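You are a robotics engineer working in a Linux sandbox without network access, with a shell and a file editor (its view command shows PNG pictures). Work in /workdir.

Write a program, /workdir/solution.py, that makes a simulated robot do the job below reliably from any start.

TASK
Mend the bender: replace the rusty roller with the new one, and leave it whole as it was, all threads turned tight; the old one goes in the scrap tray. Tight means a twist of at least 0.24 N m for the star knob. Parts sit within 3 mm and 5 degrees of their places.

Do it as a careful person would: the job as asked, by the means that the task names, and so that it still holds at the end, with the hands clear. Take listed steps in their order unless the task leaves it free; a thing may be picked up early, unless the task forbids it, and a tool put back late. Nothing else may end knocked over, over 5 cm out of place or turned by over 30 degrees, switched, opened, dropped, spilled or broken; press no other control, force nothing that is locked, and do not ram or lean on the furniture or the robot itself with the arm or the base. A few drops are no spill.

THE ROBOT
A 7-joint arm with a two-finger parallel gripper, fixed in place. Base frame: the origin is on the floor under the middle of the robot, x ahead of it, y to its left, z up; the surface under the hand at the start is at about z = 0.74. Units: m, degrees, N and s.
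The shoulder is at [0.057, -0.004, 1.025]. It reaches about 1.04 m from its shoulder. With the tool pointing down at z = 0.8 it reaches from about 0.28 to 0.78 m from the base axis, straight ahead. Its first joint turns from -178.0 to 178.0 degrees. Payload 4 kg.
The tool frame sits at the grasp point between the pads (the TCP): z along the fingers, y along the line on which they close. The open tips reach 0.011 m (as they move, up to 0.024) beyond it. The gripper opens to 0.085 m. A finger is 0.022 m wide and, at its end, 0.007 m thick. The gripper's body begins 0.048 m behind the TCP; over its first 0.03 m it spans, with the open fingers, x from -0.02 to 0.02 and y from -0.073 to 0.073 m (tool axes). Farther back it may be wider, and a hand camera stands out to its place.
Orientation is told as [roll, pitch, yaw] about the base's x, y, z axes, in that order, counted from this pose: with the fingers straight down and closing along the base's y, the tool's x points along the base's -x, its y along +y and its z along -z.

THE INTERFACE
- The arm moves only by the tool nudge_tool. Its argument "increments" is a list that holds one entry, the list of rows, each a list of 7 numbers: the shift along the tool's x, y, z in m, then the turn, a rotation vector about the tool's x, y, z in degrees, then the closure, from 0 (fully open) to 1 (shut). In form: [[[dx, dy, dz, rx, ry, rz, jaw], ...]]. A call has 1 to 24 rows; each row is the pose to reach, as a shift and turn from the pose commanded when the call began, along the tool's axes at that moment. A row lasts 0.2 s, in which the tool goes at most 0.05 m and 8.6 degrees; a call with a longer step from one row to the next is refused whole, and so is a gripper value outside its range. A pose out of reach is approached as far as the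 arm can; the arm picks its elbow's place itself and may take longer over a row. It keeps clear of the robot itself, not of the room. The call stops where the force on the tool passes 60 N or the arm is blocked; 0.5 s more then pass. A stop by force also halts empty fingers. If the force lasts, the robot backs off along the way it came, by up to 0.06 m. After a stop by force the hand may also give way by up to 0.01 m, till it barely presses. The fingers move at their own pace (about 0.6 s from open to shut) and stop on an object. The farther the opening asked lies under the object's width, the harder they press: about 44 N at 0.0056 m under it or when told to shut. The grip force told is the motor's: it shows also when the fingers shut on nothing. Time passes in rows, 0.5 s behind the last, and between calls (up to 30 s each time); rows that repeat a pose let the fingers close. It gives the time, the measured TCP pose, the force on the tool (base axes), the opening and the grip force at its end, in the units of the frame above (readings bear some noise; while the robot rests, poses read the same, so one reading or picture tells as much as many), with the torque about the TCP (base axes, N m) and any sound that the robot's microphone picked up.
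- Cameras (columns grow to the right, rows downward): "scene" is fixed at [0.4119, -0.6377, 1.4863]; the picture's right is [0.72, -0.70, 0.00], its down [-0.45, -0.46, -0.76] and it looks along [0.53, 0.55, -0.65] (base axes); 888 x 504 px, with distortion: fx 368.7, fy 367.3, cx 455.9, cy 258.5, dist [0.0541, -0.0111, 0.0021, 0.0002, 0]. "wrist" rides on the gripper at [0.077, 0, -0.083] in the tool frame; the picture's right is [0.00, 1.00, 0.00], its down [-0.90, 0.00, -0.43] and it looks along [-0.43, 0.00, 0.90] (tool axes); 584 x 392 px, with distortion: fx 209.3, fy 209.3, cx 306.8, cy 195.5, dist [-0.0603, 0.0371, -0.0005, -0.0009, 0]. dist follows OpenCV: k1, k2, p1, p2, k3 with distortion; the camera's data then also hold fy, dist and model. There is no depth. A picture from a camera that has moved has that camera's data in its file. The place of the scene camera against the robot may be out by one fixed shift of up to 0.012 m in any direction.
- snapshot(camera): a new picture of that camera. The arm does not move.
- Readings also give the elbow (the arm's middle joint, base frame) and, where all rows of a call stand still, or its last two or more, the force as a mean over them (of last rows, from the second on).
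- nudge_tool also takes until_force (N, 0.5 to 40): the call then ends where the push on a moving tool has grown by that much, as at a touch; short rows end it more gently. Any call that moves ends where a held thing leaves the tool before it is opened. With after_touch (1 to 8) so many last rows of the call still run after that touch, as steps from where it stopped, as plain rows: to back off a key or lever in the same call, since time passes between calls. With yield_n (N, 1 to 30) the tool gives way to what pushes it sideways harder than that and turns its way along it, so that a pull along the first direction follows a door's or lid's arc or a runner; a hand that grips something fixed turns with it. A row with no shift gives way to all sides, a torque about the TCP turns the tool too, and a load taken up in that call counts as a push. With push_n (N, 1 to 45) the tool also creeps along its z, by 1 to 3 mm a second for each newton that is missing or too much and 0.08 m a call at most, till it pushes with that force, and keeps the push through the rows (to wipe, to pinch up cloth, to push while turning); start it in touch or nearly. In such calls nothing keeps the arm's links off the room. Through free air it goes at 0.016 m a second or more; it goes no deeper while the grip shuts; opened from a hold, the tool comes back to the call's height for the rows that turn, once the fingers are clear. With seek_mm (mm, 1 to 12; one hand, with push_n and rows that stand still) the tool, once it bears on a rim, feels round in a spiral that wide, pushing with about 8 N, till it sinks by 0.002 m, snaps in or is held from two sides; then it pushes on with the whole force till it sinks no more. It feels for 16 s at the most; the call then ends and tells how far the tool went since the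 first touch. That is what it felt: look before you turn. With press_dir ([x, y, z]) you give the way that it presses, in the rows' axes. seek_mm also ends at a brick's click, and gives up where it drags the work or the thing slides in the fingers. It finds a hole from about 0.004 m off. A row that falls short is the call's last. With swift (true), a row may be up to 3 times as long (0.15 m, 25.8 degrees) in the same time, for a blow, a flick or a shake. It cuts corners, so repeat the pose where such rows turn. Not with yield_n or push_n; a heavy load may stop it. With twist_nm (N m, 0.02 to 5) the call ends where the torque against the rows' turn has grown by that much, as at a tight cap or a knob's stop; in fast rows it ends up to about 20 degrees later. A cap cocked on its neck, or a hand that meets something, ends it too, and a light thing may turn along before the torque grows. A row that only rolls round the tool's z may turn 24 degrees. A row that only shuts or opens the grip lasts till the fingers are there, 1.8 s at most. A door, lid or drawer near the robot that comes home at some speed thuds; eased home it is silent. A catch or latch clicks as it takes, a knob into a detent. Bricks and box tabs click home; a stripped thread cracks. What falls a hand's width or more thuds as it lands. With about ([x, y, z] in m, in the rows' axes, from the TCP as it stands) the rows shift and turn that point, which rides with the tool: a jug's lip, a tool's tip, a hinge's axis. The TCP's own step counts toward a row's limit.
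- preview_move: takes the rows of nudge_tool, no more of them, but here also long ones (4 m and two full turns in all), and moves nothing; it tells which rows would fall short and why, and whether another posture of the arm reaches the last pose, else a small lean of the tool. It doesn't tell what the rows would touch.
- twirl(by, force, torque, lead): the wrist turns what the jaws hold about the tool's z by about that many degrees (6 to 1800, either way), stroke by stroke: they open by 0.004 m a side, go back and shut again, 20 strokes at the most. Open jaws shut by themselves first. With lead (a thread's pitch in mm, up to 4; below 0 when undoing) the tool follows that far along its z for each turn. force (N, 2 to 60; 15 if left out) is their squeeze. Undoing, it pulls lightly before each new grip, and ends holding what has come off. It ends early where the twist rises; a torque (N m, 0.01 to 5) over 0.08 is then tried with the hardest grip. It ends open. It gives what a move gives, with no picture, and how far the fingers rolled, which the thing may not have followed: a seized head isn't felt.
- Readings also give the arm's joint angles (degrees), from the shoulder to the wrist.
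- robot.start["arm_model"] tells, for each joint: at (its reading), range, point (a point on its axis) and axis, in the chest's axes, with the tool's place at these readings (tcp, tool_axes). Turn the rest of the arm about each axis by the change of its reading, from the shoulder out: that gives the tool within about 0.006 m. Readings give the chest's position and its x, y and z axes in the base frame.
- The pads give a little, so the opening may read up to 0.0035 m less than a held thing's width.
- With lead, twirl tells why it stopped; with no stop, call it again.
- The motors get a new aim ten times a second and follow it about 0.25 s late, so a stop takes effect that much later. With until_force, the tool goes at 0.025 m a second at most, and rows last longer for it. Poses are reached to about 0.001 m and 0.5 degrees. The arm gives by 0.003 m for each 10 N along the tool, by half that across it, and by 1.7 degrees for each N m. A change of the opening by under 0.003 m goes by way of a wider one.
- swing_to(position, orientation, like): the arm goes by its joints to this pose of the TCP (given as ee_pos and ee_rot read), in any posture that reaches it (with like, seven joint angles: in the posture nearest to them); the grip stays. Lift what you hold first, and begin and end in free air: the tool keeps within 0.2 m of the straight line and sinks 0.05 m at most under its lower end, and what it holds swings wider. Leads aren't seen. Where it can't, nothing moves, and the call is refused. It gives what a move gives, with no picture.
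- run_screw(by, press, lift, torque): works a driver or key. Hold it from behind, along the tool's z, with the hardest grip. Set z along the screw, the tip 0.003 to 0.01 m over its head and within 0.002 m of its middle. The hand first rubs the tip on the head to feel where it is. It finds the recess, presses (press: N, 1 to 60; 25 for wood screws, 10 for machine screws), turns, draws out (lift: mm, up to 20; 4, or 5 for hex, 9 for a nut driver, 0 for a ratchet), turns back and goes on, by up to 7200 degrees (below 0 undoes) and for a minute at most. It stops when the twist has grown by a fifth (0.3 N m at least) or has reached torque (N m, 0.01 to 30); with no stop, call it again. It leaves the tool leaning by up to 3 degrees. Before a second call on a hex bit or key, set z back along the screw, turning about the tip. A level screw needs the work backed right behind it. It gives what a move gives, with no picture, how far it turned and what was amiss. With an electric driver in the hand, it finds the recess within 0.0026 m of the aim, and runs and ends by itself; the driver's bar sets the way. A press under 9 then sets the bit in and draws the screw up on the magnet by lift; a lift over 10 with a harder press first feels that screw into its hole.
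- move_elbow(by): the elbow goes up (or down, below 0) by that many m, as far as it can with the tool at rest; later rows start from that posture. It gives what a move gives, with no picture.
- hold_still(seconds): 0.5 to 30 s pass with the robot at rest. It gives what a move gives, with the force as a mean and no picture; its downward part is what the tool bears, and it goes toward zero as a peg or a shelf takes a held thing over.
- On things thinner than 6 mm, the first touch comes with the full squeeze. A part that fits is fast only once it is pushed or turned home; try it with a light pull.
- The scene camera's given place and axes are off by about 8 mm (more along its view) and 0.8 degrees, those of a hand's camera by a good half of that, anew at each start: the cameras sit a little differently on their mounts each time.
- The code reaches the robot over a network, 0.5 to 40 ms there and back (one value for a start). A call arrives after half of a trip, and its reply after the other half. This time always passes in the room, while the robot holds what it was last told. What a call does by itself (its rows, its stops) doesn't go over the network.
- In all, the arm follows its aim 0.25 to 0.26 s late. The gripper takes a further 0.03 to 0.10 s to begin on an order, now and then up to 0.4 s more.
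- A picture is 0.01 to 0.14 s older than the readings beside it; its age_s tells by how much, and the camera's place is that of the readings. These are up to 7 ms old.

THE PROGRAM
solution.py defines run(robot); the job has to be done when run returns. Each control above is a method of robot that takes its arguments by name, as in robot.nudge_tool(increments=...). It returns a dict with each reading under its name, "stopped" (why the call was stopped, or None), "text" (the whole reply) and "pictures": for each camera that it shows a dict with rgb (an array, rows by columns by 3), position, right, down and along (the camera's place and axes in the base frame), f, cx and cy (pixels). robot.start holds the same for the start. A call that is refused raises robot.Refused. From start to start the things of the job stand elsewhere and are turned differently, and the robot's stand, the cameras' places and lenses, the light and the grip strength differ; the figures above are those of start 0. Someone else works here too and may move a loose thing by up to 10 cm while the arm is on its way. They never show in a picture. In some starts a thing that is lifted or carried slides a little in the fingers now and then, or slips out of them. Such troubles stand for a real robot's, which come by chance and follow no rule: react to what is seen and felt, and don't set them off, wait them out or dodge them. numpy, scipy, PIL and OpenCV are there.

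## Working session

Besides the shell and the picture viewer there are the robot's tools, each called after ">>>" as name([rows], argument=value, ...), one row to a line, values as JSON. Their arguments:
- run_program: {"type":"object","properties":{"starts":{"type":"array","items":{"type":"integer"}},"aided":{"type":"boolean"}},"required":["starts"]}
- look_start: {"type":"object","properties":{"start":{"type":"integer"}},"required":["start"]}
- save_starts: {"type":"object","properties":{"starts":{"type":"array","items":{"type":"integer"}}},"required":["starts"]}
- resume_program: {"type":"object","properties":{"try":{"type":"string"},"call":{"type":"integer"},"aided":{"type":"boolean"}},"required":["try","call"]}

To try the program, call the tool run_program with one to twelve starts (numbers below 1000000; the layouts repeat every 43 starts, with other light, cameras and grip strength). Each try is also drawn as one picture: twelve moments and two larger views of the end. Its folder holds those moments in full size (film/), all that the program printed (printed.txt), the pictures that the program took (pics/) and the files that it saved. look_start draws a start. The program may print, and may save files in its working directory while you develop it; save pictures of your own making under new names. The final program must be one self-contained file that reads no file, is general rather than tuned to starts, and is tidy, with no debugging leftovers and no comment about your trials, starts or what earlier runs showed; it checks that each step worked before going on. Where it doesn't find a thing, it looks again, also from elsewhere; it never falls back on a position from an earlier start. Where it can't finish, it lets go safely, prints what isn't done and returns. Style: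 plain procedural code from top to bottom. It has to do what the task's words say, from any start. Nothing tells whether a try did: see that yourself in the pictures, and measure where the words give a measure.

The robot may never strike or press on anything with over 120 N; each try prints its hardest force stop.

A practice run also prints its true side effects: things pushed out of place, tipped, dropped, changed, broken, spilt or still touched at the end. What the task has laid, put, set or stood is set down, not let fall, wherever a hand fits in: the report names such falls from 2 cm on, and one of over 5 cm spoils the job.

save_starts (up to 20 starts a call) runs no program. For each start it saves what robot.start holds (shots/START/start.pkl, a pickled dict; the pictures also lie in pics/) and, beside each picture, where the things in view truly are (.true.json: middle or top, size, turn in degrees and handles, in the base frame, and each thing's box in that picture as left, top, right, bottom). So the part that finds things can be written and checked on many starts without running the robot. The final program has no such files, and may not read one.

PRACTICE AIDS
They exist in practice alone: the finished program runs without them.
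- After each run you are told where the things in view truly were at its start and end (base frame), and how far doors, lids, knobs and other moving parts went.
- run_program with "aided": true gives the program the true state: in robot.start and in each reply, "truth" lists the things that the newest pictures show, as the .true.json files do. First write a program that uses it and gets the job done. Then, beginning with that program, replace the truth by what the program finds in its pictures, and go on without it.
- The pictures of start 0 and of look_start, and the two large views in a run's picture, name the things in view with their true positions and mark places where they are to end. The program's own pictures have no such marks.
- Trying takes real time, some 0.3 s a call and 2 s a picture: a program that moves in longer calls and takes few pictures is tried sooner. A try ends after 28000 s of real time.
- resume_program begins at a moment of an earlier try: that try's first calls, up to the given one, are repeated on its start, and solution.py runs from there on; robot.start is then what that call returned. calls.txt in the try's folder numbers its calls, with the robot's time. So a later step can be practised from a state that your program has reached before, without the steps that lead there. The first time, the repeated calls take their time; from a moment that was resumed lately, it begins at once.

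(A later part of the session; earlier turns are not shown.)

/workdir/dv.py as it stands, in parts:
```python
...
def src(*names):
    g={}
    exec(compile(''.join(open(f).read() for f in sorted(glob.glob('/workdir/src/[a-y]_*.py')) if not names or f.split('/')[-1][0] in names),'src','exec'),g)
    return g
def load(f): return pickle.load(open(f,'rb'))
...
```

>>> run_program(starts=[182,183,184,185,186,187,188,189,190,191,192,193])

```text
start 182: the program ran to its end; ended at 800 s after 462 calls; force stops 0; side effects: none; picture: runs/029_start182/film.png
truly, at the start (base frame, m): roller middle [0.638, 0.083, 0.776], turned -90.0 degrees; brass collar middle [0.638, 0.083, 0.799], turned -90.0 degrees; roller middle [0.687, 0.212, 0.756], turned 71.0 degrees; brass collar middle [0.638, -0.033, 0.799], turned -90.0 degrees; bridge bar middle [0.638, 0.025, 0.811], turned -90.0 degrees; star knob middle [0.638, 0.083, 0.827], turned -90.0 degrees; star knob middle [0.638, -0.033, 0.827], turned -90.0 degrees; rusty roller middle [0.638, -0.033, 0.776], turned -90.0 degrees; scrap tray top [0.648, -0.305, 0.744], turned -90.0 degrees; bender crank middle [0.719, 0.054, 0.823], turned to 0.0 degrees (shut 0.0, open 360.0)
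truly, at the end (base frame, m): roller middle [0.638, 0.083, 0.776], turned -90.0 degrees; brass collar middle [0.638, 0.083, 0.799], turned -90.0 degrees; roller middle [0.687, 0.212, 0.756], turned 71.0 degrees; brass collar middle [0.428, -0.034, 0.747], turned -90.0 degrees; bridge bar middle [0.508, 0.025, 0.744], turned -89.0 degrees; star knob middle [0.517, 0.176, 0.752], turned -107.0 degrees; star knob middle [0.517, -0.125, 0.752], turned -106.0 degrees; rusty roller middle [0.645, -0.306, 0.76], turned -90.0 degrees; scrap tray top [0.648, -0.305, 0.744], turned -90.0 degrees; bender crank middle [0.719, 0.054, 0.823], turned to 0.0 degrees (shut 0.0, open 360.0); scrap tray middle [0.648, -0.305, 0.757], turned -90.0 degrees; bender leaflet middle [0.861, -0.166, 0.873], turned -98.0 degrees
truly, parts that move: bender crank turns from 0 (shut) to 360 (open) degrees: 0 at the start, 0 to 0 on the way, 0 at the end
Stopped: the rusty roller could not be brought to its place.
Not done: scrap the rusty roller; put on the new roller; put on the collar; put on the bar; screw on the first knob; screw on the second knob

start 183: the program ran to its end; ended at 926 s after 514 calls; force stops 0; side effects: none; picture: runs/029_start183/film.png
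truly, at the start (base frame, m): roller middle [0.638, 0.033, 0.776], turned -90.0 degrees; brass collar middle [0.638, 0.033, 0.799], turned -90.0 degrees; roller middle [0.672, 0.234, 0.756], turned 114.0 degrees; brass collar middle [0.638, -0.083, 0.799], turned -90.0 degrees; bridge bar middle [0.638, -0.025, 0.811], turned -90.0 degrees; star knob middle [0.638, 0.033, 0.827], turned -90.0 degrees; star knob middle [0.638, -0.083, 0.827], turned -90.0 degrees; rusty roller middle [0.638, -0.083, 0.776], turned -90.0 degrees; scrap tray top [0.648, -0.355, 0.744], turned -90.0 degrees
truly, at the end (base frame, m): roller middle [0.638, 0.033, 0.776], turned -90.0 degrees; brass collar middle [0.638, 0.033, 0.799], turned -90.0 degrees; roller middle [0.638, -0.083, 0.776], turned 113.0 degrees; brass collar middle [0.638, -0.083, 0.799], turned -90.0 degrees; bridge bar middle [0.637, -0.024, 0.811], turned -90.0 degrees; star knob middle [0.638, 0.033, 0.827], turned 71.0 degrees; star knob middle [0.638, -0.083, 0.827], turned -122.0 degrees; rusty roller middle [0.648, -0.357, 0.76], turned -90.0 degrees; scrap tray top [0.648, -0.355, 0.744], turned -90.0 degrees; bender crank middle [0.719, 0.004, 0.823], turned to 0.0 degrees (shut 0.0, open 360.0); scrap tray middle [0.648, -0.355, 0.757], turned -90.0 degrees
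truly, parts that move: bender crank turns from 0 (shut) to 360 (open) degrees: 0 at the start, 0 to 0 on the way, 0 at the end
The bender is mended, and the rusty roller is in the scrap tray.

start 184: the program ran to its end; ended at 907 s after 508 calls; force stops 0; side effects: none; picture: runs/029_start184/film.png
truly, at the start (base frame, m): roller middle [0.638, -0.017, 0.776], turned -90.0 degrees; brass collar middle [0.638, -0.017, 0.799], turned -90.0 degrees; roller middle [0.461, -0.064, 0.756], turned 57.0 degrees; brass collar middle [0.638, -0.133, 0.799], turned -90.0 degrees; bridge bar middle [0.638, -0.075, 0.811], turned -90.0 degrees; star knob middle [0.638, -0.017, 0.827], turned -90.0 degrees; star knob middle [0.638, -0.133, 0.827], turned -90.0 degrees; rusty roller middle [0.638, -0.133, 0.776], turned -90.0 degrees; scrap tray top [0.648, -0.405, 0.744], turned -90.0 degrees; bender crank middle [0.719, -0.046, 0.823], turned to 0.0 degrees (shut 0.0, open 360.0)
truly, at the end (base frame, m): roller middle [0.638, -0.017, 0.776], turned -90.0 degrees; brass collar middle [0.638, -0.017, 0.799], turned -90.0 degrees; roller middle [0.638, -0.133, 0.776], turned 56.0 degrees; brass collar middle [0.638, -0.133, 0.799], turned -90.0 degrees; bridge bar middle [0.637, -0.075, 0.811], turned -90.0 degrees; star knob middle [0.638, -0.017, 0.827], turned -154.0 degrees; star knob middle [0.638, -0.133, 0.827], turned 82.0 degrees; rusty roller middle [0.649, -0.405, 0.76], turned -88.0 degrees; scrap tray top [0.648, -0.405, 0.744], turned -90.0 degrees; bender crank middle [0.719, -0.046, 0.823], turned to 0.0 degrees (shut 0.0, open 360.0); scrap tray middle [0.648, -0.405, 0.757], turned -90.0 degrees
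truly, parts that move: bender crank turns from 0 (shut) to 360 (open) degrees: 0 at the start, 0 to 0 on the way, 0 at the end
The bender is mended, and the rusty roller is in the scrap tray.

start 185: the program ran to its end; ended at 912 s after 490 calls; force stops 0; side effects: none; picture: runs/029_start185/film.png
truly, at the start (base frame, m): roller middle [0.688, 0.133, 0.776], turned -90.0 degrees; brass collar middle [0.688, 0.133, 0.799], turned -90.0 degrees; roller middle [0.537, 0.093, 0.756], turned -168.0 degrees; brass collar middle [0.688, 0.017, 0.799], turned -90.0 degrees; bridge bar middle [0.688, 0.075, 0.811], turned -90.0 degrees; star knob middle [0.688, 0.133, 0.827], turned -90.0 degrees; star knob middle [0.688, 0.017, 0.827], turned -90.0 degrees; rusty roller middle [0.688, 0.017, 0.776], turned -90.0 degrees; scrap tray top [0.698, -0.255, 0.744], turned -90.0 degrees; scrap tray middle [0.698, -0.255, 0.757], turned -90.0 degrees; bender crank middle [0.769, 0.104, 0.823], turned to 0.0 degrees (shut 0.0, open 360.0)
truly, at the end (base frame, m): roller middle [0.688, 0.133, 0.776], turned -90.0 degrees; brass collar middle [0.688, 0.133, 0.799], turned -90.0 degrees; roller middle [0.688, 0.017, 0.776], turned -168.0 degrees; brass collar middle [0.688, 0.017, 0.799], turned -90.0 degrees; bridge bar middle [0.689, 0.075, 0.811], turned -90.0 degrees; star knob middle [0.688, 0.133, 0.827], turned -159.0 degrees; star knob middle [0.688, 0.017, 0.827], turned -157.0 degrees; rusty roller middle [0.698, -0.255, 0.76], turned -90.0 degrees; scrap tray top [0.698, -0.255, 0.744], turned -90.0 degrees; bender crank middle [0.769, 0.104, 0.823], turned to 0.0 degrees (shut 0.0, open 360.0); scrap tray middle [0.698,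 -0.255, 0.757], turned -90.0 degrees
truly, parts that move: bender crank turns from 0 (shut) to 360 (open) degrees: 0 at the start, 0 to 0 on the way, 0 at the end
The bender is mended, and the rusty roller is in the scrap tray.

start 186: the program ran to its end; ended at 955 s after 530 calls; force stops 0; side effects: none; picture: runs/029_start186/film.png
truly, at the start (base frame, m): roller middle [0.638, -0.017, 0.776], turned -90.0 degrees; brass collar middle [0.638, -0.017, 0.799], turned -90.0 degrees; roller middle [0.731, 0.122, 0.756], turned -33.0 degrees; brass collar middle [0.638, -0.133, 0.799], turned -90.0 degrees; bridge bar middle [0.638, -0.075, 0.811], turned -90.0 degrees; star knob middle [0.638, -0.017, 0.827], turned -90.0 degrees; star knob middle [0.638, -0.133, 0.827], turned -90.0 degrees; rusty roller middle [0.638, -0.133, 0.776], turned -90.0 degrees; scrap tray top [0.648, -0.405, 0.744], turned -90.0 degrees
truly, at the end (base frame, m): roller middle [0.638, -0.017, 0.776], turned -90.0 degrees; brass collar middle [0.638, -0.017, 0.799], turned -90.0 degrees; roller middle [0.638, -0.133, 0.776], turned -35.0 degrees; brass collar middle [0.638, -0.133, 0.799], turned -99.0 degrees; bridge bar middle [0.639, -0.076, 0.811], turned -90.0 degrees; star knob middle [0.638, -0.017, 0.827], turned 64.0 degrees; star knob middle [0.638, -0.133, 0.827], turned -153.0 degrees; rusty roller middle [0.65, -0.405, 0.76], turned -87.0 degrees; scrap tray top [0.648, -0.405, 0.744], turned -90.0 degrees; bender crank middle [0.719, -0.046, 0.823], turned to 0.0 degrees (shut 0.0, open 360.0); scrap tray middle [0.648, -0.405, 0.757], turned -90.0 degrees
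truly, parts that move: bender crank turns from 0 (shut) to 360 (open) degrees: 0 at the start, 0 to 0 on the way, 0 at the end
The bender is mended, and the rusty roller is in the scrap tray.

start 187: the program ran to its end; ended at 967 s after 536 calls; force stops 0; side effects: none; picture: runs/029_start187/film.png
truly, at the start (base frame, m): roller middle [0.638, 0.183, 0.776], turned -90.0 degrees; brass collar middle [0.638, 0.183, 0.799], turned -90.0 degrees; roller middle [0.648, 0.311, 0.756], turned -30.0 degrees; brass collar middle [0.638, 0.067, 0.799], turned -90.0 degrees; bridge bar middle [0.638, 0.125, 0.811], turned -90.0 degrees; star knob middle [0.638, 0.183, 0.827], turned -90.0 degrees; star knob middle [0.638, 0.067, 0.827], turned -90.0 degrees; rusty roller middle [0.638, 0.067, 0.776], turned -90.0 degrees; scrap tray top [0.648, -0.205, 0.744], turned -90.0 degrees; bender crank middle [0.719, 0.154, 0.823], turned to 0.0 degrees (shut 0.0, open 360.0)
truly, at the end (base frame, m): roller middle [0.638, 0.183, 0.776], turned -90.0 degrees; brass collar middle [0.638, 0.183, 0.799], turned -90.0 degrees; roller middle [0.638, 0.067, 0.776], turned -30.0 degrees; brass collar middle [0.638, 0.067, 0.799], turned -90.0 degrees; bridge bar middle [0.639, 0.124, 0.811], turned -90.0 degrees; star knob middle [0.638, 0.183, 0.827], turned -158.0 degrees; star knob middle [0.638, 0.067, 0.827], turned -120.0 degrees; rusty roller middle [0.647, -0.204, 0.76], turned -36.0 degrees; scrap tray top [0.648, -0.205, 0.744], turned -90.0 degrees; bender crank middle [0.719, 0.154, 0.823], turned to 0.0 degrees (shut 0.0, open 360.0); scrap tray middle [0.648, -0.205, 0.757], turned -90.0 degrees
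truly, parts that move: bender crank turns from 0 (shut) to 360 (open) degrees: 0 at the start, 0 to 0 on the way, 0 at the end
The bender is mended, and the rusty roller is in the scrap tray.

start 188: the program ran to its end; ended at 887 s after 494 calls; force stops 0; side effects: none; picture: runs/029_start188/film.png
truly, at the start (base frame, m): roller middle [0.638, 0.183, 0.776], turned -90.0 degrees; brass collar middle [0.638, 0.183, 0.799], turned -90.0 degrees; roller middle [0.505, 0.187, 0.756], turned -60.0 degrees; brass collar middle [0.638, 0.067, 0.799], turned -90.0 degrees; bridge bar middle [0.638, 0.125, 0.811], turned -90.0 degrees; star knob middle [0.638, 0.183, 0.827], turned -90.0 degrees; star knob middle [0.638, 0.067, 0.827], turned -90.0 degrees; rusty roller middle [0.638, 0.067, 0.776], turned -90.0 degrees; scrap tray top [0.648, -0.205, 0.744], turned -90.0 degrees; bender crank middle [0.719, 0.154, 0.823], turned to 0.0 degrees (shut 0.0, open 360.0)
truly, at the end (base frame, m): roller middle [0.638, 0.183, 0.776], turned -90.0 degrees; brass collar middle [0.638, 0.183, 0.799], turned -90.0 degrees; roller middle [0.638, 0.067, 0.776], turned -60.0 degrees; brass collar middle [0.638, 0.067, 0.799], turned -90.0 degrees; bridge bar middle [0.639, 0.125, 0.811], turned -90.0 degrees; star knob middle [0.638, 0.183, 0.827], turned -161.0 degrees; star knob middle [0.638, 0.067, 0.827], turned -155.0 degrees; rusty roller middle [0.649, -0.203, 0.76], turned -90.0 degrees; scrap tray top [0.648, -0.205, 0.744], turned -90.0 degrees; bender crank middle [0.719, 0.154, 0.823], turned to 0.0 degrees (shut 0.0, open 360.0); scrap tray middle [0.648, -0.205, 0.757], turned -90.0 degrees
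truly, parts that move: bender crank turns from 0 (shut) to 360 (open) degrees: 0 at the start, 0 to 0 on the way, 0 at the end
The bender is mended, and the rusty roller is in the scrap tray.

start 189: the program ran to its end; ended at 965 s after 538 calls; force stops 0; side effects: none; picture: runs/029_start189/film.png
truly, at the start (base frame, m): roller middle [0.688, 0.133, 0.776], turned -90.0 degrees; brass collar middle [0.688, 0.133, 0.799], turned -90.0 degrees; roller middle [0.684, 0.271, 0.756], turned 169.0 degrees; brass collar middle [0.688, 0.017, 0.799], turned -90.0 degrees; bridge bar middle [0.688, 0.075, 0.811], turned -90.0 degrees; star knob middle [0.688, 0.133, 0.827], turned -90.0 degrees; star knob middle [0.688, 0.017, 0.827], turned -90.0 degrees; rusty roller middle [0.688, 0.017, 0.776], turned -90.0 degrees; scrap tray top [0.698, -0.255, 0.744], turned -90.0 degrees; bender crank middle [0.769, 0.104, 0.823], turned to 0.0 degrees (shut 0.0, open 360.0)
truly, at the end (base frame, m): roller middle [0.688, 0.133, 0.776], turned -90.0 degrees; brass collar middle [0.688, 0.133, 0.799], turned -90.0 degrees; roller middle [0.688, 0.016, 0.776], turned 169.0 degrees; brass collar middle [0.688, 0.017, 0.799], turned -94.0 degrees; bridge bar middle [0.687, 0.076, 0.811], turned -90.0 degrees; star knob middle [0.688, 0.133, 0.827], turned -118.0 degrees; star knob middle [0.688, 0.017, 0.827], turned -159.0 degrees; rusty roller middle [0.699, -0.258, 0.76], turned -90.0 degrees; scrap tray top [0.698, -0.255, 0.744], turned -90.0 degrees; bender crank middle [0.769, 0.104, 0.823], turned to 0.0 degrees (shut 0.0, open 360.0); scrap tray middle [0.698, -0.255, 0.757], turned -90.0 degrees
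truly, parts that move: bender crank turns from 0 (shut) to 360 (open) degrees: 0 at the start, 0 to 0 on the way, 0 at the end
The bender is mended, and the rusty roller is in the scrap tray.

start 190: the program ran to its end; ended at 971 s after 539 calls; force stops 0; side effects: none; picture: runs/029_start190/film.png
truly, at the start (base frame, m): roller middle [0.688, 0.133, 0.776], turned -90.0 degrees; brass collar middle [0.688, 0.133, 0.799], turned -90.0 degrees; roller middle [0.737, 0.397, 0.756], turned -110.0 degrees; brass collar middle [0.688, 0.017, 0.799], turned -90.0 degrees; bridge bar middle [0.688, 0.075, 0.811], turned -90.0 degrees; star knob middle [0.688, 0.133, 0.827], turned -90.0 degrees; star knob middle [0.688, 0.017, 0.827], turned -90.0 degrees; rusty roller middle [0.688, 0.017, 0.776], turned -90.0 degrees; scrap tray top [0.698, -0.255, 0.744], turned -90.0 degrees; bender crank middle [0.769, 0.104, 0.823], turned to 0.0 degrees (shut 0.0, open 360.0)
truly, at the end (base frame, m): roller middle [0.688, 0.133, 0.776], turned -90.0 degrees; brass collar middle [0.688, 0.133, 0.799], turned -90.0 degrees; roller middle [0.688, 0.017, 0.776], turned -69.0 degrees; brass collar middle [0.688, 0.017, 0.799], turned -90.0 degrees; bridge bar middle [0.688, 0.075, 0.811], turned -90.0 degrees; star knob middle [0.688, 0.133, 0.827], turned -145.0 degrees; star knob middle [0.688, 0.017, 0.827], turned -145.0 degrees; rusty roller middle [0.699, -0.25, 0.76], turned -90.0 degrees; scrap tray top [0.698, -0.255, 0.744], turned -90.0 degrees; bender crank middle [0.769, 0.104, 0.823], turned to 0.0 degrees (shut 0.0, open 360.0); scrap tray middle [0.698, -0.255, 0.757], turned -90.0 degrees
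truly, parts that move: bender crank turns from 0 (shut) to 360 (open) degrees: 0 at the start, 0 to 0 on the way, 0 at the end
The bender is mended, and the rusty roller is in the scrap tray.

start 191: the program ran to its end; ended at 1000 s after 554 calls; force stops 0; side effects: none; picture: runs/029_start191/film.png
truly, at the start (base frame, m): roller middle [0.688, 0.133, 0.776], turned -90.0 degrees; brass collar middle [0.688, 0.133, 0.799], turned -90.0 degrees; roller middle [0.762, 0.273, 0.756], turned 110.0 degrees; brass collar middle [0.688, 0.017, 0.799], turned -90.0 degrees; bridge bar middle [0.688, 0.075, 0.811], turned -90.0 degrees; star knob middle [0.688, 0.133, 0.827], turned -90.0 degrees; star knob middle [0.688, 0.017, 0.827], turned -90.0 degrees; rusty roller middle [0.688, 0.017, 0.776], turned -90.0 degrees; scrap tray top [0.698, -0.255, 0.744], turned -90.0 degrees; bender crank middle [0.769, 0.104, 0.823], turned to 0.0 degrees (shut 0.0, open 360.0)
truly, at the end (base frame, m): roller middle [0.688, 0.133, 0.776], turned -90.0 degrees; brass collar middle [0.688, 0.133, 0.799], turned -90.0 degrees; roller middle [0.688, 0.017, 0.776], turned 160.0 degrees; brass collar middle [0.688, 0.017, 0.799], turned -91.0 degrees; bridge bar middle [0.688, 0.076, 0.811], turned -90.0 degrees; star knob middle [0.688, 0.133, 0.827], turned -115.0 degrees; star knob middle [0.688, 0.017, 0.827], turned -164.0 degrees; rusty roller middle [0.696, -0.257, 0.76], turned -90.0 degrees; scrap tray top [0.698, -0.255, 0.744], turned -90.0 degrees; bender crank middle [0.769, 0.104, 0.823], turned to 0.0 degrees (shut 0.0, open 360.0); scrap tray middle [0.698, -0.255, 0.757], turned -90.0 degrees
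truly, parts that move: bender crank turns from 0 (shut) to 360 (open) degrees: 0 at the start, 0 to 0 on the way, 0 at the end
The bender is mended, and the rusty roller is in the scrap tray.

start 192: the program ran to its end; ended at 913 s after 511 calls; force stops 0; side effects: none; picture: runs/029_start192/film.png
truly, at the start (base frame, m): roller middle [0.638, 0.133, 0.776], turned -90.0 degrees; brass collar middle [0.638, 0.133, 0.799], turned -90.0 degrees; roller middle [0.469, 0.136, 0.756], turned -41.0 degrees; brass collar middle [0.638, 0.017, 0.799], turned -90.0 degrees; bridge bar middle [0.638, 0.075, 0.811], turned -90.0 degrees; star knob middle [0.638, 0.133, 0.827], turned -90.0 degrees; star knob middle [0.638, 0.017, 0.827], turned -90.0 degrees; rusty roller middle [0.638, 0.017, 0.776], turned -90.0 degrees; scrap tray top [0.648, -0.255, 0.744], turned -90.0 degrees; bender crank middle [0.719, 0.104, 0.823], turned to 0.0 degrees (shut 0.0, open 360.0); scrap tray middle [0.648, -0.255, 0.757], turned -90.0 degrees
truly, at the end (base frame, m): roller middle [0.638, 0.133, 0.776], turned -90.0 degrees; brass collar middle [0.638, 0.133, 0.799], turned -90.0 degrees; roller middle [0.638, 0.017, 0.776], turned -44.0 degrees; brass collar middle [0.638, 0.017, 0.799], turned -86.0 degrees; bridge bar middle [0.638, 0.075, 0.811], turned -90.0 degrees; star knob middle [0.638, 0.133, 0.827], turned -155.0 degrees; star knob middle [0.638, 0.017, 0.827], turned -118.0 degrees; rusty roller middle [0.651, -0.253, 0.76], turned -89.0 degrees; scrap tray top [0.648, -0.255, 0.744], turned -90.0 degrees; bender crank middle [0.719, 0.104, 0.823], turned to 0.0 degrees (shut 0.0, open 360.0); scrap tray middle [0.648, -0.255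, 0.757], turned -90.0 degrees
truly, parts that move: bender crank turns from 0 (shut) to 360 (open) degrees: 0 at the start, 0 to 0 on the way, 0 at the end
The bender is mended, and the rusty roller is in the scrap tray.

start 193: the program ran to its end; ended at 959 s after 546 calls; force stops 0; side effects: none; picture: runs/029_start193/film.png
truly, at the start (base frame, m): roller middle [0.638, 0.033, 0.776], turned -90.0 degrees; brass collar middle [0.638, 0.033, 0.799], turned -90.0 degrees; roller middle [0.691, 0.159, 0.756], turned -163.0 degrees; brass collar middle [0.638, -0.083, 0.799], turned -90.0 degrees; bridge bar middle [0.638, -0.025, 0.811], turned -90.0 degrees; star knob middle [0.638, 0.033, 0.827], turned -90.0 degrees; star knob middle [0.638, -0.083, 0.827], turned -90.0 degrees; rusty roller middle [0.638, -0.083, 0.776], turned -90.0 degrees; scrap tray top [0.648, -0.355, 0.744], turned -90.0 degrees
truly, at the end (base frame, m): roller middle [0.638, 0.033, 0.776], turned -90.0 degrees; brass collar middle [0.638, 0.033, 0.799], turned -90.0 degrees; roller middle [0.638, -0.083, 0.776], turned -98.0 degrees; brass collar middle [0.638, -0.083, 0.799], turned -90.0 degrees; bridge bar middle [0.638, -0.025, 0.811], turned -89.0 degrees; star knob middle [0.638, 0.033, 0.827], turned -169.0 degrees; star knob middle [0.638, -0.083, 0.827], turned 61.0 degrees; rusty roller middle [0.65, -0.355, 0.76], turned -90.0 degrees; scrap tray top [0.648, -0.355, 0.744], turned -90.0 degrees; bender crank middle [0.719, 0.004, 0.823], turned to 0.0 degrees (shut 0.0, open 360.0); scrap tray middle [0.648, -0.355, 0.757], turned -90.0 degrees
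truly, parts that move: bender crank turns from 0 (shut) to 360 (open) degrees: 0 at the start, 0 to 0 on the way, 0 at the end
The bender is mended, and the rusty roller is in the scrap tray.
```

View /workdir/runs/029_start182/film.png

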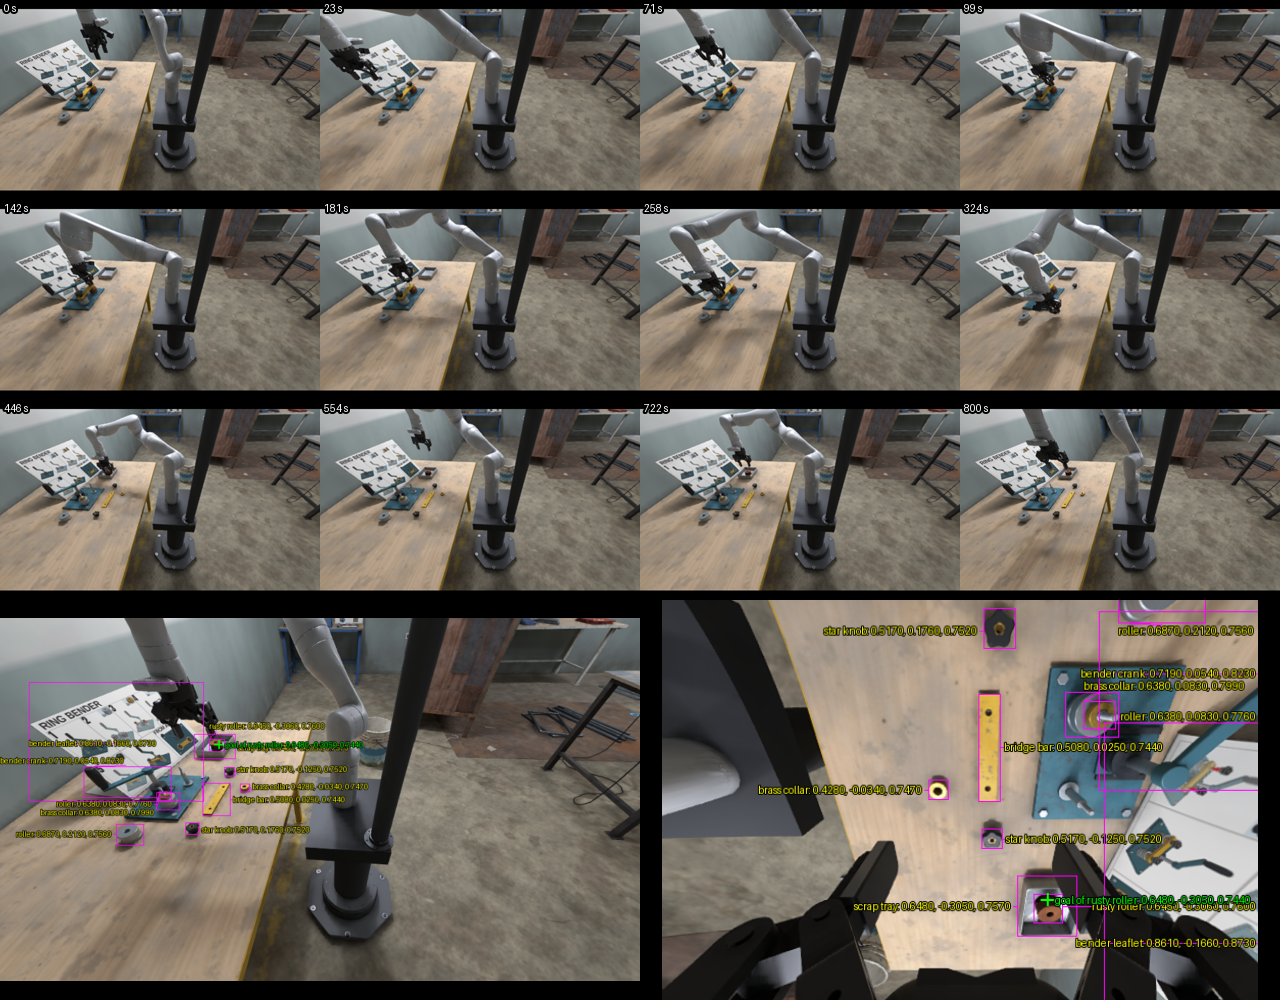

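```bash
cd /workdir && ls runs/029_start182 && ls runs/029_start182/pics | grep png | tr '\n' ' ' && grep -n snapshot runs/029_start182/calls.txt | cut -c1-60 | tr '\n' ';' ; cat dv.py | head -60
```

```text
calls.txt
film
film.png
pics
printed.txt
solution.py
000_scene.png 000_wrist.png 004_scene.png 008_wrist.png 012_wrist.png 015_wrist.png 019_wrist.png 023_wrist.png 026_wrist.png 030_wrist.png 034_wrist.png 037_wrist.png 043_wrist.png 046_wrist.png 121_wrist.png 195_wrist.png 213_wrist.png 230_wrist.png 249_wrist.png 261_wrist.png 265_wrist.png 269_wrist.png 278_wrist.png 289_wrist.png 293_wrist.png 297_wrist.png 305_wrist.png 316_wrist.png 320_wrist.png 324_wrist.png 333_wrist.png 344_wrist.png 349_wrist.png 353_wrist.png 361_wrist.png 372_wrist.png 376_wrist.png 380_wrist.png 389_wrist.png 399_wrist.png 403_wrist.png 407_wrist.png 416_wrist.png 426_wrist.png 430_wrist.png 434_wrist.png 443_wrist.png 453_wrist.png 457_wrist.png 462_wrist.png 470_wrist.png 480_wrist.png 484_wrist.png 489_wrist.png 497_wrist.png 507_wrist.png 3:3 8.8 s snapshot;6:6 18.4 s snapshot;9:9 23.2 s snapshot;12:12 27.6 s snapshot;15:15 30.9 s snapshot;18:18 35.3 s snapshot;21:21 38.1 s snapshot;24:24 40.9 s snapshot;27:27 55.9 s snapshot;30:30 58.4 s snapshot;35:35 64.0 s snapshot;38:38 66.4 s snapshot;98:98 186.5 s snapshot;163:163 316.9 s snapshot;179:179 344.7 s snapshot;195:195 374.0 s snapshot;212:212 408.4 s snapshot;223:223 429.2 s snapshot;227:227 433.3 s snapshot;231:231 439.4 s snapshot;239:239 451.7 s snapshot;249:249 471.6 s snapshot;253:253 475.5 s snapshot;257:257 481.4 s snapshot;265:265 493.1 s snapshot;275:275 511.6 s snapshot;279:279 515.4 s snapshot;283:283 521.1 s snapshot;291:291 532.7 s snapshot;302:302 552.2 s snapshot;306:306 556.0 s snapshot;310:310 562.0 s snapshot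;318:318 573.8 s snapshot;328:328 593.3 s snapshot;332:332 596.9 s snapshot;336:336 602.8 s snapshot;344:344 614.5 s snapshot;354:354 632.9 s snapshot;358:358 636.6 s snapshot;362:362 642.3 s snapshot;370:370 653.8 s snapshot;380:380 672.1 s snapshot;384:384 676.0 s snapshot;388:388 681.9 s snapshot;396:396 694.0 s snapshot;406:406 712.6 s snapshot;410:410 716.5 s snapshot;414:414 722.5 s snapshot;422:422 734.4 s snapshot;432:432 752.8 s snapshot;436:436 756.4 s snapshot;440:440 762.2 s snapshot;448:448 773.9 s snapshot;458:458 792.8 s snapshot;import pickle,json,glob,time,sys
import numpy as np
np.set_printoptions(precision=4,suppress=True,linewidth=220)
def src(*names):
    g={}
    exec(compile(''.join(open(f).read() for f in sorted(glob.glob('/workdir/src/[a-y]_*.py')) if not names or f.split('/')[-1][0] in names),'src','exec'),g)
    return g
def load(f): return pickle.load(open(f,'rb'))
def tr(truth,name): return [t for t in truth if t['name']==name]
def bframe(truth):
    b=tr(truth,'bridge bar')[0]; return np.array([*b['centre'][:2],b['yaw']+90])

from scipy.spatial.transform import Rotation as Rot
def toolof(d): return np.array(d['ee_pos'],float),Rot.from_euler('xyz',d['ee_rot'],degrees=True).as_matrix()@np.diag([-1.,1,-1])
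import cv2
def viewof(f,g):
    d=load(f); pic=dict(d['pic']); pic['rgb']=cv2.imread(f[:-4]+'.png')[...,::-1].copy()
    g['state'].update(d['state']); g['parts'].clear(); g['parts'].update(d['parts'])
    return d,g['prepare'](pic,toolof(d) if d['camera']=='wrist' else None)
TN={'knob':'star knob','bar':'bridge bar','collar':'brass collar','roller':'roller','rusty':'rusty roller','tray':'scrap tray'}
```

```bash
cd /workdir && python3 - <<'E'
import cv2,numpy as np
d='runs/029_start182/pics/'
ims=[cv2.imread(d+f+'_wrist.png') for f in ('249','261','265','289')]
cv2.imwrite('v/m182.png',np.vstack([np.hstack(ims[:2]),np.hstack(ims[2:])]))
E
cat runs/029_start182/pics/261_wrist.json; ls runs/029_start182/pics | head -5; sed -n 210,226p runs/029_start182/calls.txt | cut -c1-200
```

```text
{"position": [0.6445, -0.3045, 1.0139], "right": [0.9916, 0.0069, 0.1286], "down": [-0.0596, -0.8603, 0.5064], "along": [0.1141, -0.5099, -0.8527], "f": 209.3, "cx": 306.8, "cy": 195.5, "fy": 209.3, "dist": [-0.0603, 0.0371, -0.0005, -0.0009, 0], "model": "radial", "age_s": 0.028}000_scene.json
000_scene.png
000_wrist.json
000_wrist.png
004_scene.json
210 407.7 s nudge_tool
211 408.4 s nudge_tool
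212 408.4 s snapshot
213 413.2 s nudge_tool
214 414.5 s nudge_tool
215 419.2 s nudge_tool
216 420.1 s nudge_tool
217 422.7 s nudge_tool
218 423.6 s nudge_tool
219 424.5 s nudge_tool
220 426.6 s nudge_tool
221 428.5 s nudge_tool
222 429.2 s nudge_tool
223 429.2 s snapshot
224 430.9 s nudge_tool
225 432.6 s nudge_tool
226 433.3 s nudge_tool
```

View /workdir/v/m182.png

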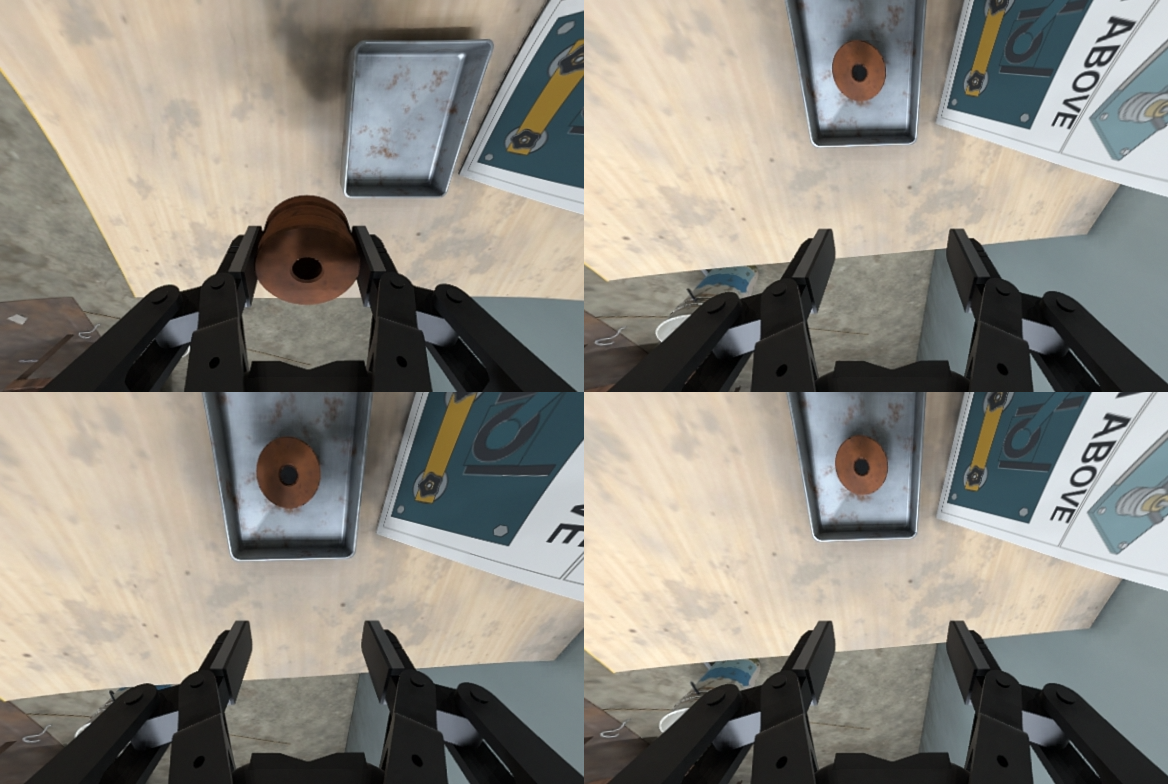

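```bash
cd /workdir && cat > t_tray.py <<'E'
import json,cv2,sys,numpy as np
from dv import *
g=src()
g['state']['lens']=np.zeros(6)
def vw(f):
    p=json.load(open(f+'.json')); p={k:(np.array(v) if isinstance(v,list) else v) for k,v in p.items()}
    p['rgb']=cv2.imread(f+'.png')[...,::-1].copy()
    v=g['prepare'](p); v['shown'][int(p['cy']+0.14*p['fy']):]=0
    return v
if __name__=='__main__':
  for n in ('249','261','265','289'):
    v=vw('runs/029_start182/pics/'+n+'_wrist')
    c=np.array([0.648,-0.305,0.74,0,0])
    print(n,[(round(s,2),p[:4].round(3)) for s,p in g['spot_things'](v,'tray',c,0.15)],[(round(s,2),p[:4].round(3)) for s,p in g['spot_things'](v,'rusty',c,0.1,0.744)])
    grid=g['level_grid'](c,0.15,0.001)
    m,sh=g['likeness'](v,grid,0.775,'tin')
    cv2.imwrite('v/tin%s.png'%n,np.dstack([m,sh*0.3+m*0.7,m])[::-1]*255)
  cv2.imwrite('v/tin.png',np.hstack([cv2.imread('v/tin%s.png'%n) for n in ('249','261','265','289')]))
E
python3 t_tray.py
```

```text
249 [(0.83, array([ 0.648, -0.301,  0.74 ,  0.   ]))] []
261 [] [(0.53, array([ 0.644, -0.303,  0.744,  0.   ]))]
265 [] [(0.65, array([ 0.644, -0.303,  0.744,  0.   ]))]
289 [] [(0.52, array([ 0.646, -0.301,  0.744,  0.   ]))][ WARN:0@0.867] global loadsave.cpp:1063 imwrite_ Unsupported depth image for selected encoder is fallbacked to CV_8U.
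```

View /workdir/v/tin.png

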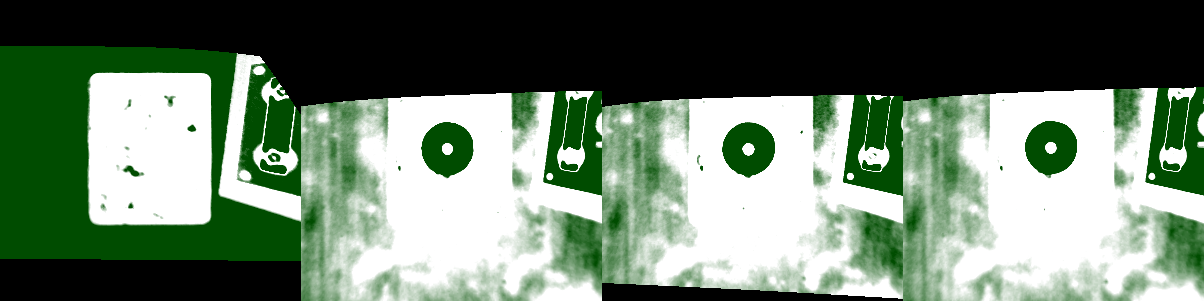

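```bash
cd /workdir && cat > t_wood.py <<'E'
import json,cv2,sys,glob,numpy as np
np.set_printoptions(precision=3,suppress=True,linewidth=200)
def est(rgb,verbose=False):
    rgb=rgb.astype(np.float32)+1
    pixels = cv2.blur(rgb, (5, 5))[::3, ::3].reshape(-1, 3)
    n=len(pixels)
    pixels = pixels[(pixels[:, 0] > 90) & (pixels[:, 0] < 252)]
    wood = np.array([200.0, 170.0, 138.0]); out=[]
    for band in (0.09, 0.05, 0.03):
        alike = np.abs(pixels[:, 1:] / pixels[:, :1] - wood[1:] / wood[0]).max(1) < band
        if alike.sum() > 200:
            wood = np.median(pixels[alike], 0)
        out.append(round(alike.sum()/n,3))
    return wood,out
if __name__=='__main__':
  for f in sorted(glob.glob(sys.argv[1]+'/pics/*_wrist.png'))[:24]:
    rgb=cv2.imread(f)[...,::-1]
    w,o=est(rgb); print(f[-13:-10],w.round(),w[1:]/w[0],o)
E
python3 t_wood.py runs/029_start182; python3 - <<'E'
import cv2,numpy as np
im=cv2.imread('/workdir/runs/029_start182/pics/261_wrist.png')[...,::-1].astype(float)
for (x,y) in ((30,30),(100,100),(180,60),(280,190),(400,190),(50,220),(480,200)):
    p=im[y-8:y+8,x-8:x+8].reshape(-1,3).mean(0); print(x,y,p.round(),(p[1:]/p[0]).round(3))
E
```

```text
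000 [174. 159. 139.] [0.914 0.798] [np.float64(0.068), np.float64(0.261), np.float64(0.274)]
008 [177. 162. 142.] [0.916 0.802] [np.float64(0.052), np.float64(0.194), np.float64(0.216)]
012 [170. 155. 135.] [0.914 0.794] [np.float64(0.064), np.float64(0.229), np.float64(0.252)]
015 [168. 153. 132.] [0.91  0.783] [np.float64(0.099), np.float64(0.244), np.float64(0.247)]
019 [161. 147. 127.] [0.913 0.791] [np.float64(0.073), np.float64(0.2), np.float64(0.207)]
023 [194. 176. 154.] [0.909 0.793] [np.float64(0.035), np.float64(0.135), np.float64(0.169)]
026 [211. 192. 168.] [0.908 0.794] [np.float64(0.027), np.float64(0.118), np.float64(0.143)]
030 [215. 196. 172.] [0.909 0.8  ] [np.float64(0.03), np.float64(0.159), np.float64(0.166)]
034 [220. 201. 176.] [0.91 0.8 ] [np.float64(0.031), np.float64(0.164), np.float64(0.166)]
037 [222. 202. 178.] [0.911 0.8  ] [np.float64(0.017), np.float64(0.105), np.float64(0.14)]
043 [191. 174. 152.] [0.912 0.798] [np.float64(0.038), np.float64(0.14), np.float64(0.189)]
046 [208. 189. 165.] [0.909 0.792] [np.float64(0.033), np.float64(0.111), np.float64(0.145)]
121 [211. 192. 168.] [0.907 0.793] [np.float64(0.016), np.float64(0.154), np.float64(0.147)]
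195 [164. 150. 130.] [0.911 0.787] [np.float64(0.086), np.float64(0.272), np.float64(0.27)]
213 [205. 186. 162.] [0.906 0.79 ] [np.float64(0.044), np.float64(0.11), np.float64(0.161)]
230 [219. 198. 172.] [0.904 0.785] [np.float64(0.04), np.float64(0.05), np.float64(0.074)]
249 [214. 197. 175.] [0.921 0.817] [np.float64(0.019), np.float64(0.151), np.float64(0.267)]
261 [200. 170. 138.] [0.85 0.69] [np.float64(0.002), np.float64(0.0), np.float64(0.0)]
265 [200. 170. 138.] [0.85 0.69] [np.float64(0.003), np.float64(0.001), np.float64(0.0)]
269 [141. 129. 112.] [0.911 0.793] [np.float64(0.025), np.float64(0.067), np.float64(0.074)]
278 [215. 198. 175.] [0.919 0.814] [np.float64(0.019), np.float64(0.107), np.float64(0.227)]
289 [200. 170. 138.] [0.85 0.69] [np.float64(0.003), np.float64(0.001), np.float64(0.0)]
293 [200. 170. 138.] [0.85 0.69] [np.float64(0.003), np.float64(0.001), np.float64(0.0)]
297 [140. 128. 111.] [0.911 0.791] [np.float64(0.025), np.float64(0.071), np.float64(0.075)]
30 30 [232. 215. 194.] [0.929 0.837]
100 100 [232. 216. 193.] [0.931 0.833]
180 60 [201. 189. 173.] [0.939 0.861]
280 190 [200. 189. 175.] [0.945 0.872]
400 190 [210. 194. 174.] [0.928 0.833]
50 220 [240. 222. 197.] [0.926 0.818]
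480 200 [217. 199. 175.] [0.919 0.806]
```

```bash
cd /workdir && nproc && cat > t_wood2.py <<'E'
import json,cv2,sys,glob,os,pickle,numpy as np
from multiprocessing import Pool
from t_wood import est
from dv import *
g=src()
def work(f):
    try: p=json.load(open(f[:-4]+'.json'))
    except Exception: return None
    p={k:(np.array(v) if isinstance(v,list) else v) for k,v in p.items()}
    rgb=cv2.imread(f)[...,::-1].copy(); p['rgb']=rgb
    w,o=est(rgb)
    # geometric reference: bench points that are seen
    grid=g['level_grid']((0.55,0.0),0.45,0.01); grid=grid[:,(grid[0,:,0]>0.40)&(grid[0,:,0]<0.72)]
    v={'picture':p,'tool':None}
    px=g['project'](v,np.dstack([grid,np.full(grid.shape[:2],0.74)]))
    h,wd=rgb.shape[:2]
    if 'wrist' in f: h=int(p['cy']+0.14*p['fy'])
    ok=(px[...,0]>0)&(px[...,0]<wd-1)&(px[...,1]>0)&(px[...,1]<h-1)
    s=g['sample'](cv2.blur(rgb.astype(np.float32)+1,(5,5)),px)[ok]
    s=s[(s[:,0]>90)&(s[:,0]<252)]
    if len(s)<100: return (f,w,o,None)
    c=s[:,1:]/s[:,:1]
    H,e0,e1=np.histogram2d(c[:,0],c[:,1],bins=[np.arange(0.6,1.2,0.01),np.arange(0.4,1.3,0.01)])
    H=cv2.blur(H,(5,5)); i,j=np.unravel_index(H.argmax(),H.shape)
    return (f,w,o,(e0[i]+0.005,e1[j]+0.005))
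if __name__=='__main__':
    seen={}
    for d in sorted(glob.glob('runs/*_start*')):
        n=len(glob.glob(d+'/pics/*.png')); s=int(d.split('start')[1])
        if n>seen.get(s,(0,))[0]: seen[s]=(n,d)
    fs=[f for n,d in seen.values() for f in sorted(glob.glob(d+'/pics/*.png'))]+sorted(glob.glob('shots/*/pics/*.png'))
    print(len(seen),len(fs))
    with Pool(4) as P: r=[x for x in P.map(work,fs,50) if x]
    pickle.dump(r,open('wood.pkl','wb'))
E
time python3 t_wood2.py; python3 - <<'E'
import pickle,numpy as np,collections
np.set_printoptions(precision=3,suppress=True,linewidth=200)
r=pickle.load(open('/workdir/wood.pkl','rb'))
for cam in ('wrist','scene'):
    by=collections.defaultdict(list)
    for f,w,o,ref in r:
        if cam in f and ref: by[f.split('/')[1]].append((*ref,*(w[1:]/w[0]),o[-1]))
    m=np.array([np.median(v,0) for v in by.values()])
    print(cam,len(m)); print(np.percentile(m,[0,2,10,50,90,98,100],axis=0))
    bad=[(k,int((np.abs(np.array(v)[:,3]-np.median(v,0)[1])>0.05).sum()),len(v)) for k,v in by.items()]
    print([b for b in bad if b[1]])
E
```

```text
2
92 4189
wrist 134
[[0.815 0.625 0.811 0.631 0.077]
 [0.822 0.635 0.829 0.639 0.203]
 [0.837 0.658 0.842 0.672 0.25 ]
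 [0.875 0.725 0.875 0.726 0.289]
 [0.909 0.795 0.905 0.768 0.351]
 [0.925 0.828 0.916 0.791 0.41 ]
 [0.945 0.845 0.928 0.795 0.43 ]]
[('009_start1', 5, 29), ('014_start0', 1, 11), ('014_start12', 1, 11), ('017_start61', 1, 46), ('018_start100', 2, 44), ('018_start115', 3, 45), ('018_start118', 6, 44), ('018_start124', 3, 46), ('018_start91', 5, 44), ('019_start140', 1, 38), ('020_start148', 1, 46), ('024_start145', 1, 59), ('026_start155', 4, 47), ('026_start158', 2, 47), ('027_start162', 2, 46), ('027_start164', 1, 39), ('027_start165', 1, 42), ('027_start166', 1, 39), ('027_start168', 3, 41), ('028_start174', 2, 43), ('028_start179', 1, 44), ('028_start180', 1, 39), ('029_start182', 38, 54), ('029_start183', 1, 39), ('029_start184', 1, 39), ('029_start185', 2, 41), ('029_start191', 2, 42), ('029_start192', 3, 48), ('0', 1, 1), ('10', 1, 1)]
scene 134
[[0.715 0.495 0.818 0.643 0.   ]
 [0.815 0.632 0.83  0.646 0.068]
 [0.835 0.658 0.837 0.661 0.102]
 [0.865 0.713 0.874 0.711 0.152]
 [0.909 0.779 0.907 0.764 0.229]
 [0.935 0.827 0.923 0.783 0.32 ]
 [0.965 0.875 0.934 0.8   0.389]]
[('014_start66', 2, 2), ('014_start7', 1, 2), ('017_start44', 2, 2), ('017_start61', 2, 2), ('018_start120', 2, 2), ('027_start171', 2, 2), ('1', 1, 1), ('15', 1, 1), ('21', 1, 1), ('8', 1, 1)]
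real	1m1.904s
user	1m55.025s
sys	0m4.449s
```

```bash
cd /workdir && cat t_cand.py | head -50; cat src/z_dev.py | head -60; python3 - <<'E'
import glob
for r in range(14,30):
    print(r,len(glob.glob(f'/workdir/runs/{r:03d}_*')),len(glob.glob(f'/workdir/runs/{r:03d}_*/*.pkl'))+len(glob.glob(f'/workdir/runs/{r:03d}_*/*/*.pkl')),end=' | ')
E
```

```text
from dv import *
import cv2,os
globals().update(src())
def viewof(f):
    d=load(f); pic=dict(d['pic']); pic['rgb']=cv2.imread(f[:-4]+'.png')[...,::-1].copy()
    return d,prepare(pic,toolof(d))
state.update({'shoulder':np.array([0.057,-0.004,1.025]),'arm length':0.7352,'hand length':0.31})
def wood(view,kind,pose):
    grid = level_grid(pose, np.linalg.norm(KINDS[kind]["half"]) + 0.05, 0.004)
    ring = np.abs(outside(KINDS[kind], grid - pose[:2], pose[3]) - 0.03) < 0.01
    px=project(view,np.dstack([grid,np.full(grid.shape[:2],TABLE)]))
    r,g,b=np.moveaxis(sample(view['image'],px),-1,0); shown=sample(view['shown'],px)>0.99
    cool=(b-r)/(b+r+.03); leafy=(g-r)/(g+r+.03)
    w=(np.abs(cool)<0.08)&(np.abs(leafy)<0.04)&(g>0.2)
    o,sh=likeness(view,grid,TABLE,'any'); return round(float((sh-o)[ring].mean()),2),
for r in sys.argv[1:]:
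    last=load(sorted(glob.glob(r+'/p*.pkl'))[-1]); state.update(last['state']); parts.clear(); parts.update(last['parts']); parts['tray']['pose']=None
    T={'tray':[], 'roller':[]}; F={'tray':[], 'roller':[]}
    for f in sorted(glob.glob(r+'/p*_s[ue]*.pkl')+glob.glob(r+'/p*find_tray.pkl')):
        d,v=viewof(f)
        for k,n in(('tray','scrap tray'),('roller','roller')):
            for s,p in spot_things(v,k,v['tool'][0],0.45):
                if s<0.55: continue
                ok=any(np.linalg.norm(np.array(t.get('centre',t.get('top'))[:2])-p[:2])<0.02 for t in tr(d['truth'],n))
                (T if ok else F)[k].append((round(s,2),*wood(v,k,p)))
    print(r); [print(' ',k,'TRUE',T[k],'\n     FALSE',F[k]) for k in T]


# ======== development wrapper
import pickle, sys, traceback, time
DEV = {"depth": 0, "n": 0, "t": 0.0, "calls": 0, "truth": [], "elbow": 9.0, "fmax": 0.0}
def log(*a):
    with open("log.txt", "a") as f:
        print(f"{DEV['t']:.0f}", " " * DEV["depth"], *a, file=f)
def short(x):
    if isinstance(x, np.ndarray): return str(np.round(x, 4).tolist()) if x.size < 10 else "arr"
    if isinstance(x, dict): return "view" if "image" in x else "dict"
    if isinstance(x, (list, tuple)): return "[" + ",".join(short(y) for y in x[:6]) + "]"
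    if isinstance(x, float): return f"{x:.4g}"
    return getattr(x, "__name__", str(x))
def traced(fn, quiet):
    def inner(*a, **k):
        if not quiet: log(">", fn.__name__, *[short(x) for x in a])
        DEV["depth"] += 1
        try: r = fn(*a, **k)
        finally: DEV["depth"] -= 1
        if quiet < 2 or not r: log("<", fn.__name__, *([short(x) for x in a if isinstance(x, str)]), "=", short(r))
        return r
    inner.__name__ = fn.__name__
    return inner
for _n in ("survey_bender take_stock examine locate pick_loose take_hold inspect_post bring set_down park find_tray scrap scrapped slide_on "
           "unscrew screw_down tighten fasten lift relax mount straddle").split():
    globals()[_n] = traced(globals()[_n], 0)
for _n in "spot_bender calibrate candidates spot_things fit_part plan_grip free_spot close_on".split():
    globals()[_n] = traced(globals()[_n], 1)
for _n in "move travel".split():
    globals()[_n] = traced(globals()[_n], 2)
TN = {'knob': 'star knob', 'bar': 'bridge bar', 'collar': 'brass collar', 'roller': 'roller', 'rusty': 'rusty roller'}
class Spy:
    def __init__(self, robot):
        self.robot, self.start, self.Refused = robot, robot.start, robot.Refused
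    def __getattr__(self, name):
        def call(**k):
            r = getattr(self.robot, name)(**k)
            DEV["calls"] += 1
            if name == "snapshot":
                DEV["n"] += 1; DEV["truth"] = r.get("truth")
                f, who = sys._getframe(1), []
                while f:
                    if f.f_code.co_name not in ("inner", "snapshot", "look_down", "run", "<listcomp>", "bring") and f.f_code.co_name in globals(): who.append(f.f_code.co_name)
                    f = f.f_back
                tag = f"p{DEV['n']:03d}_{who[0] if who else ''}"
                pic = dict(r["pictures"][k["camera"]]); rgb = pic.pop("rgb")
                cv2.imwrite(tag + ".png", rgb[..., ::-1])
                rd = state["reading"]
                pickle.dump(dict(pic=pic, ee_pos=rd["ee_pos"], ee_rot=rd["ee_rot"], width=rd["width"], truth=r.get("truth"), camera=k["camera"],
                                 state={q: state.get(q) for q in ("lens", "bender", "held", "shoulder", "arm length", "hand length")}, parts=parts, who=who), open(tag + ".pkl", "wb"))
                log("PIC", tag, [(t["name"], t["centre"], t.get("yaw"), t.get("tilt")) for t in r.get("truth") or [] if "centre" in t and (t.get("tilt") or
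                    state.get("held") and np.linalg.norm(np.array(t["centre"]) - rd["ee_pos"]) < 0.045) and "leaf" not in t["name"]] or "")
                if state.get("held") and r.get("truth"):
                    p, ax = tool_pose(); exp = held_centre()
                    t = min([t for t in r["truth"] if "centre" in t], key=lambda t: np.linalg.norm(t["centre"] - exp))
                    log("INHAND", t["name"], "off", np.round(1000 * ax.T @ (t["centre"] - exp), 1), "tilt", t.get("tilt"), "w", rd["width"])
            elif "ee_pos" in r:
                DEV["t"] = r["time_s"]; DEV["elbow"] = min(DEV["elbow"], r["elbow"][2]); DEV["fmax"] = max(DEV["fmax"], np.linalg.norm(r["force"]))
                known = {"joints allow a turn about the tool's z of", "stopped", "text", "time_s", "ee_pos", "ee_rot", "force", "mean force", "torque", "width",
14 12 132 | 15 4 12 | 16 4 10 | 17 4 131 | 18 12 556 | 19 10 358 | 20 4 188 | 21 1 41 | 22 1 31 | 23 8 476 | 24 6 309 | 25 6 390 | 26 8 402 | 27 12 558 | 28 12 480 | 29 12 0 | 
```

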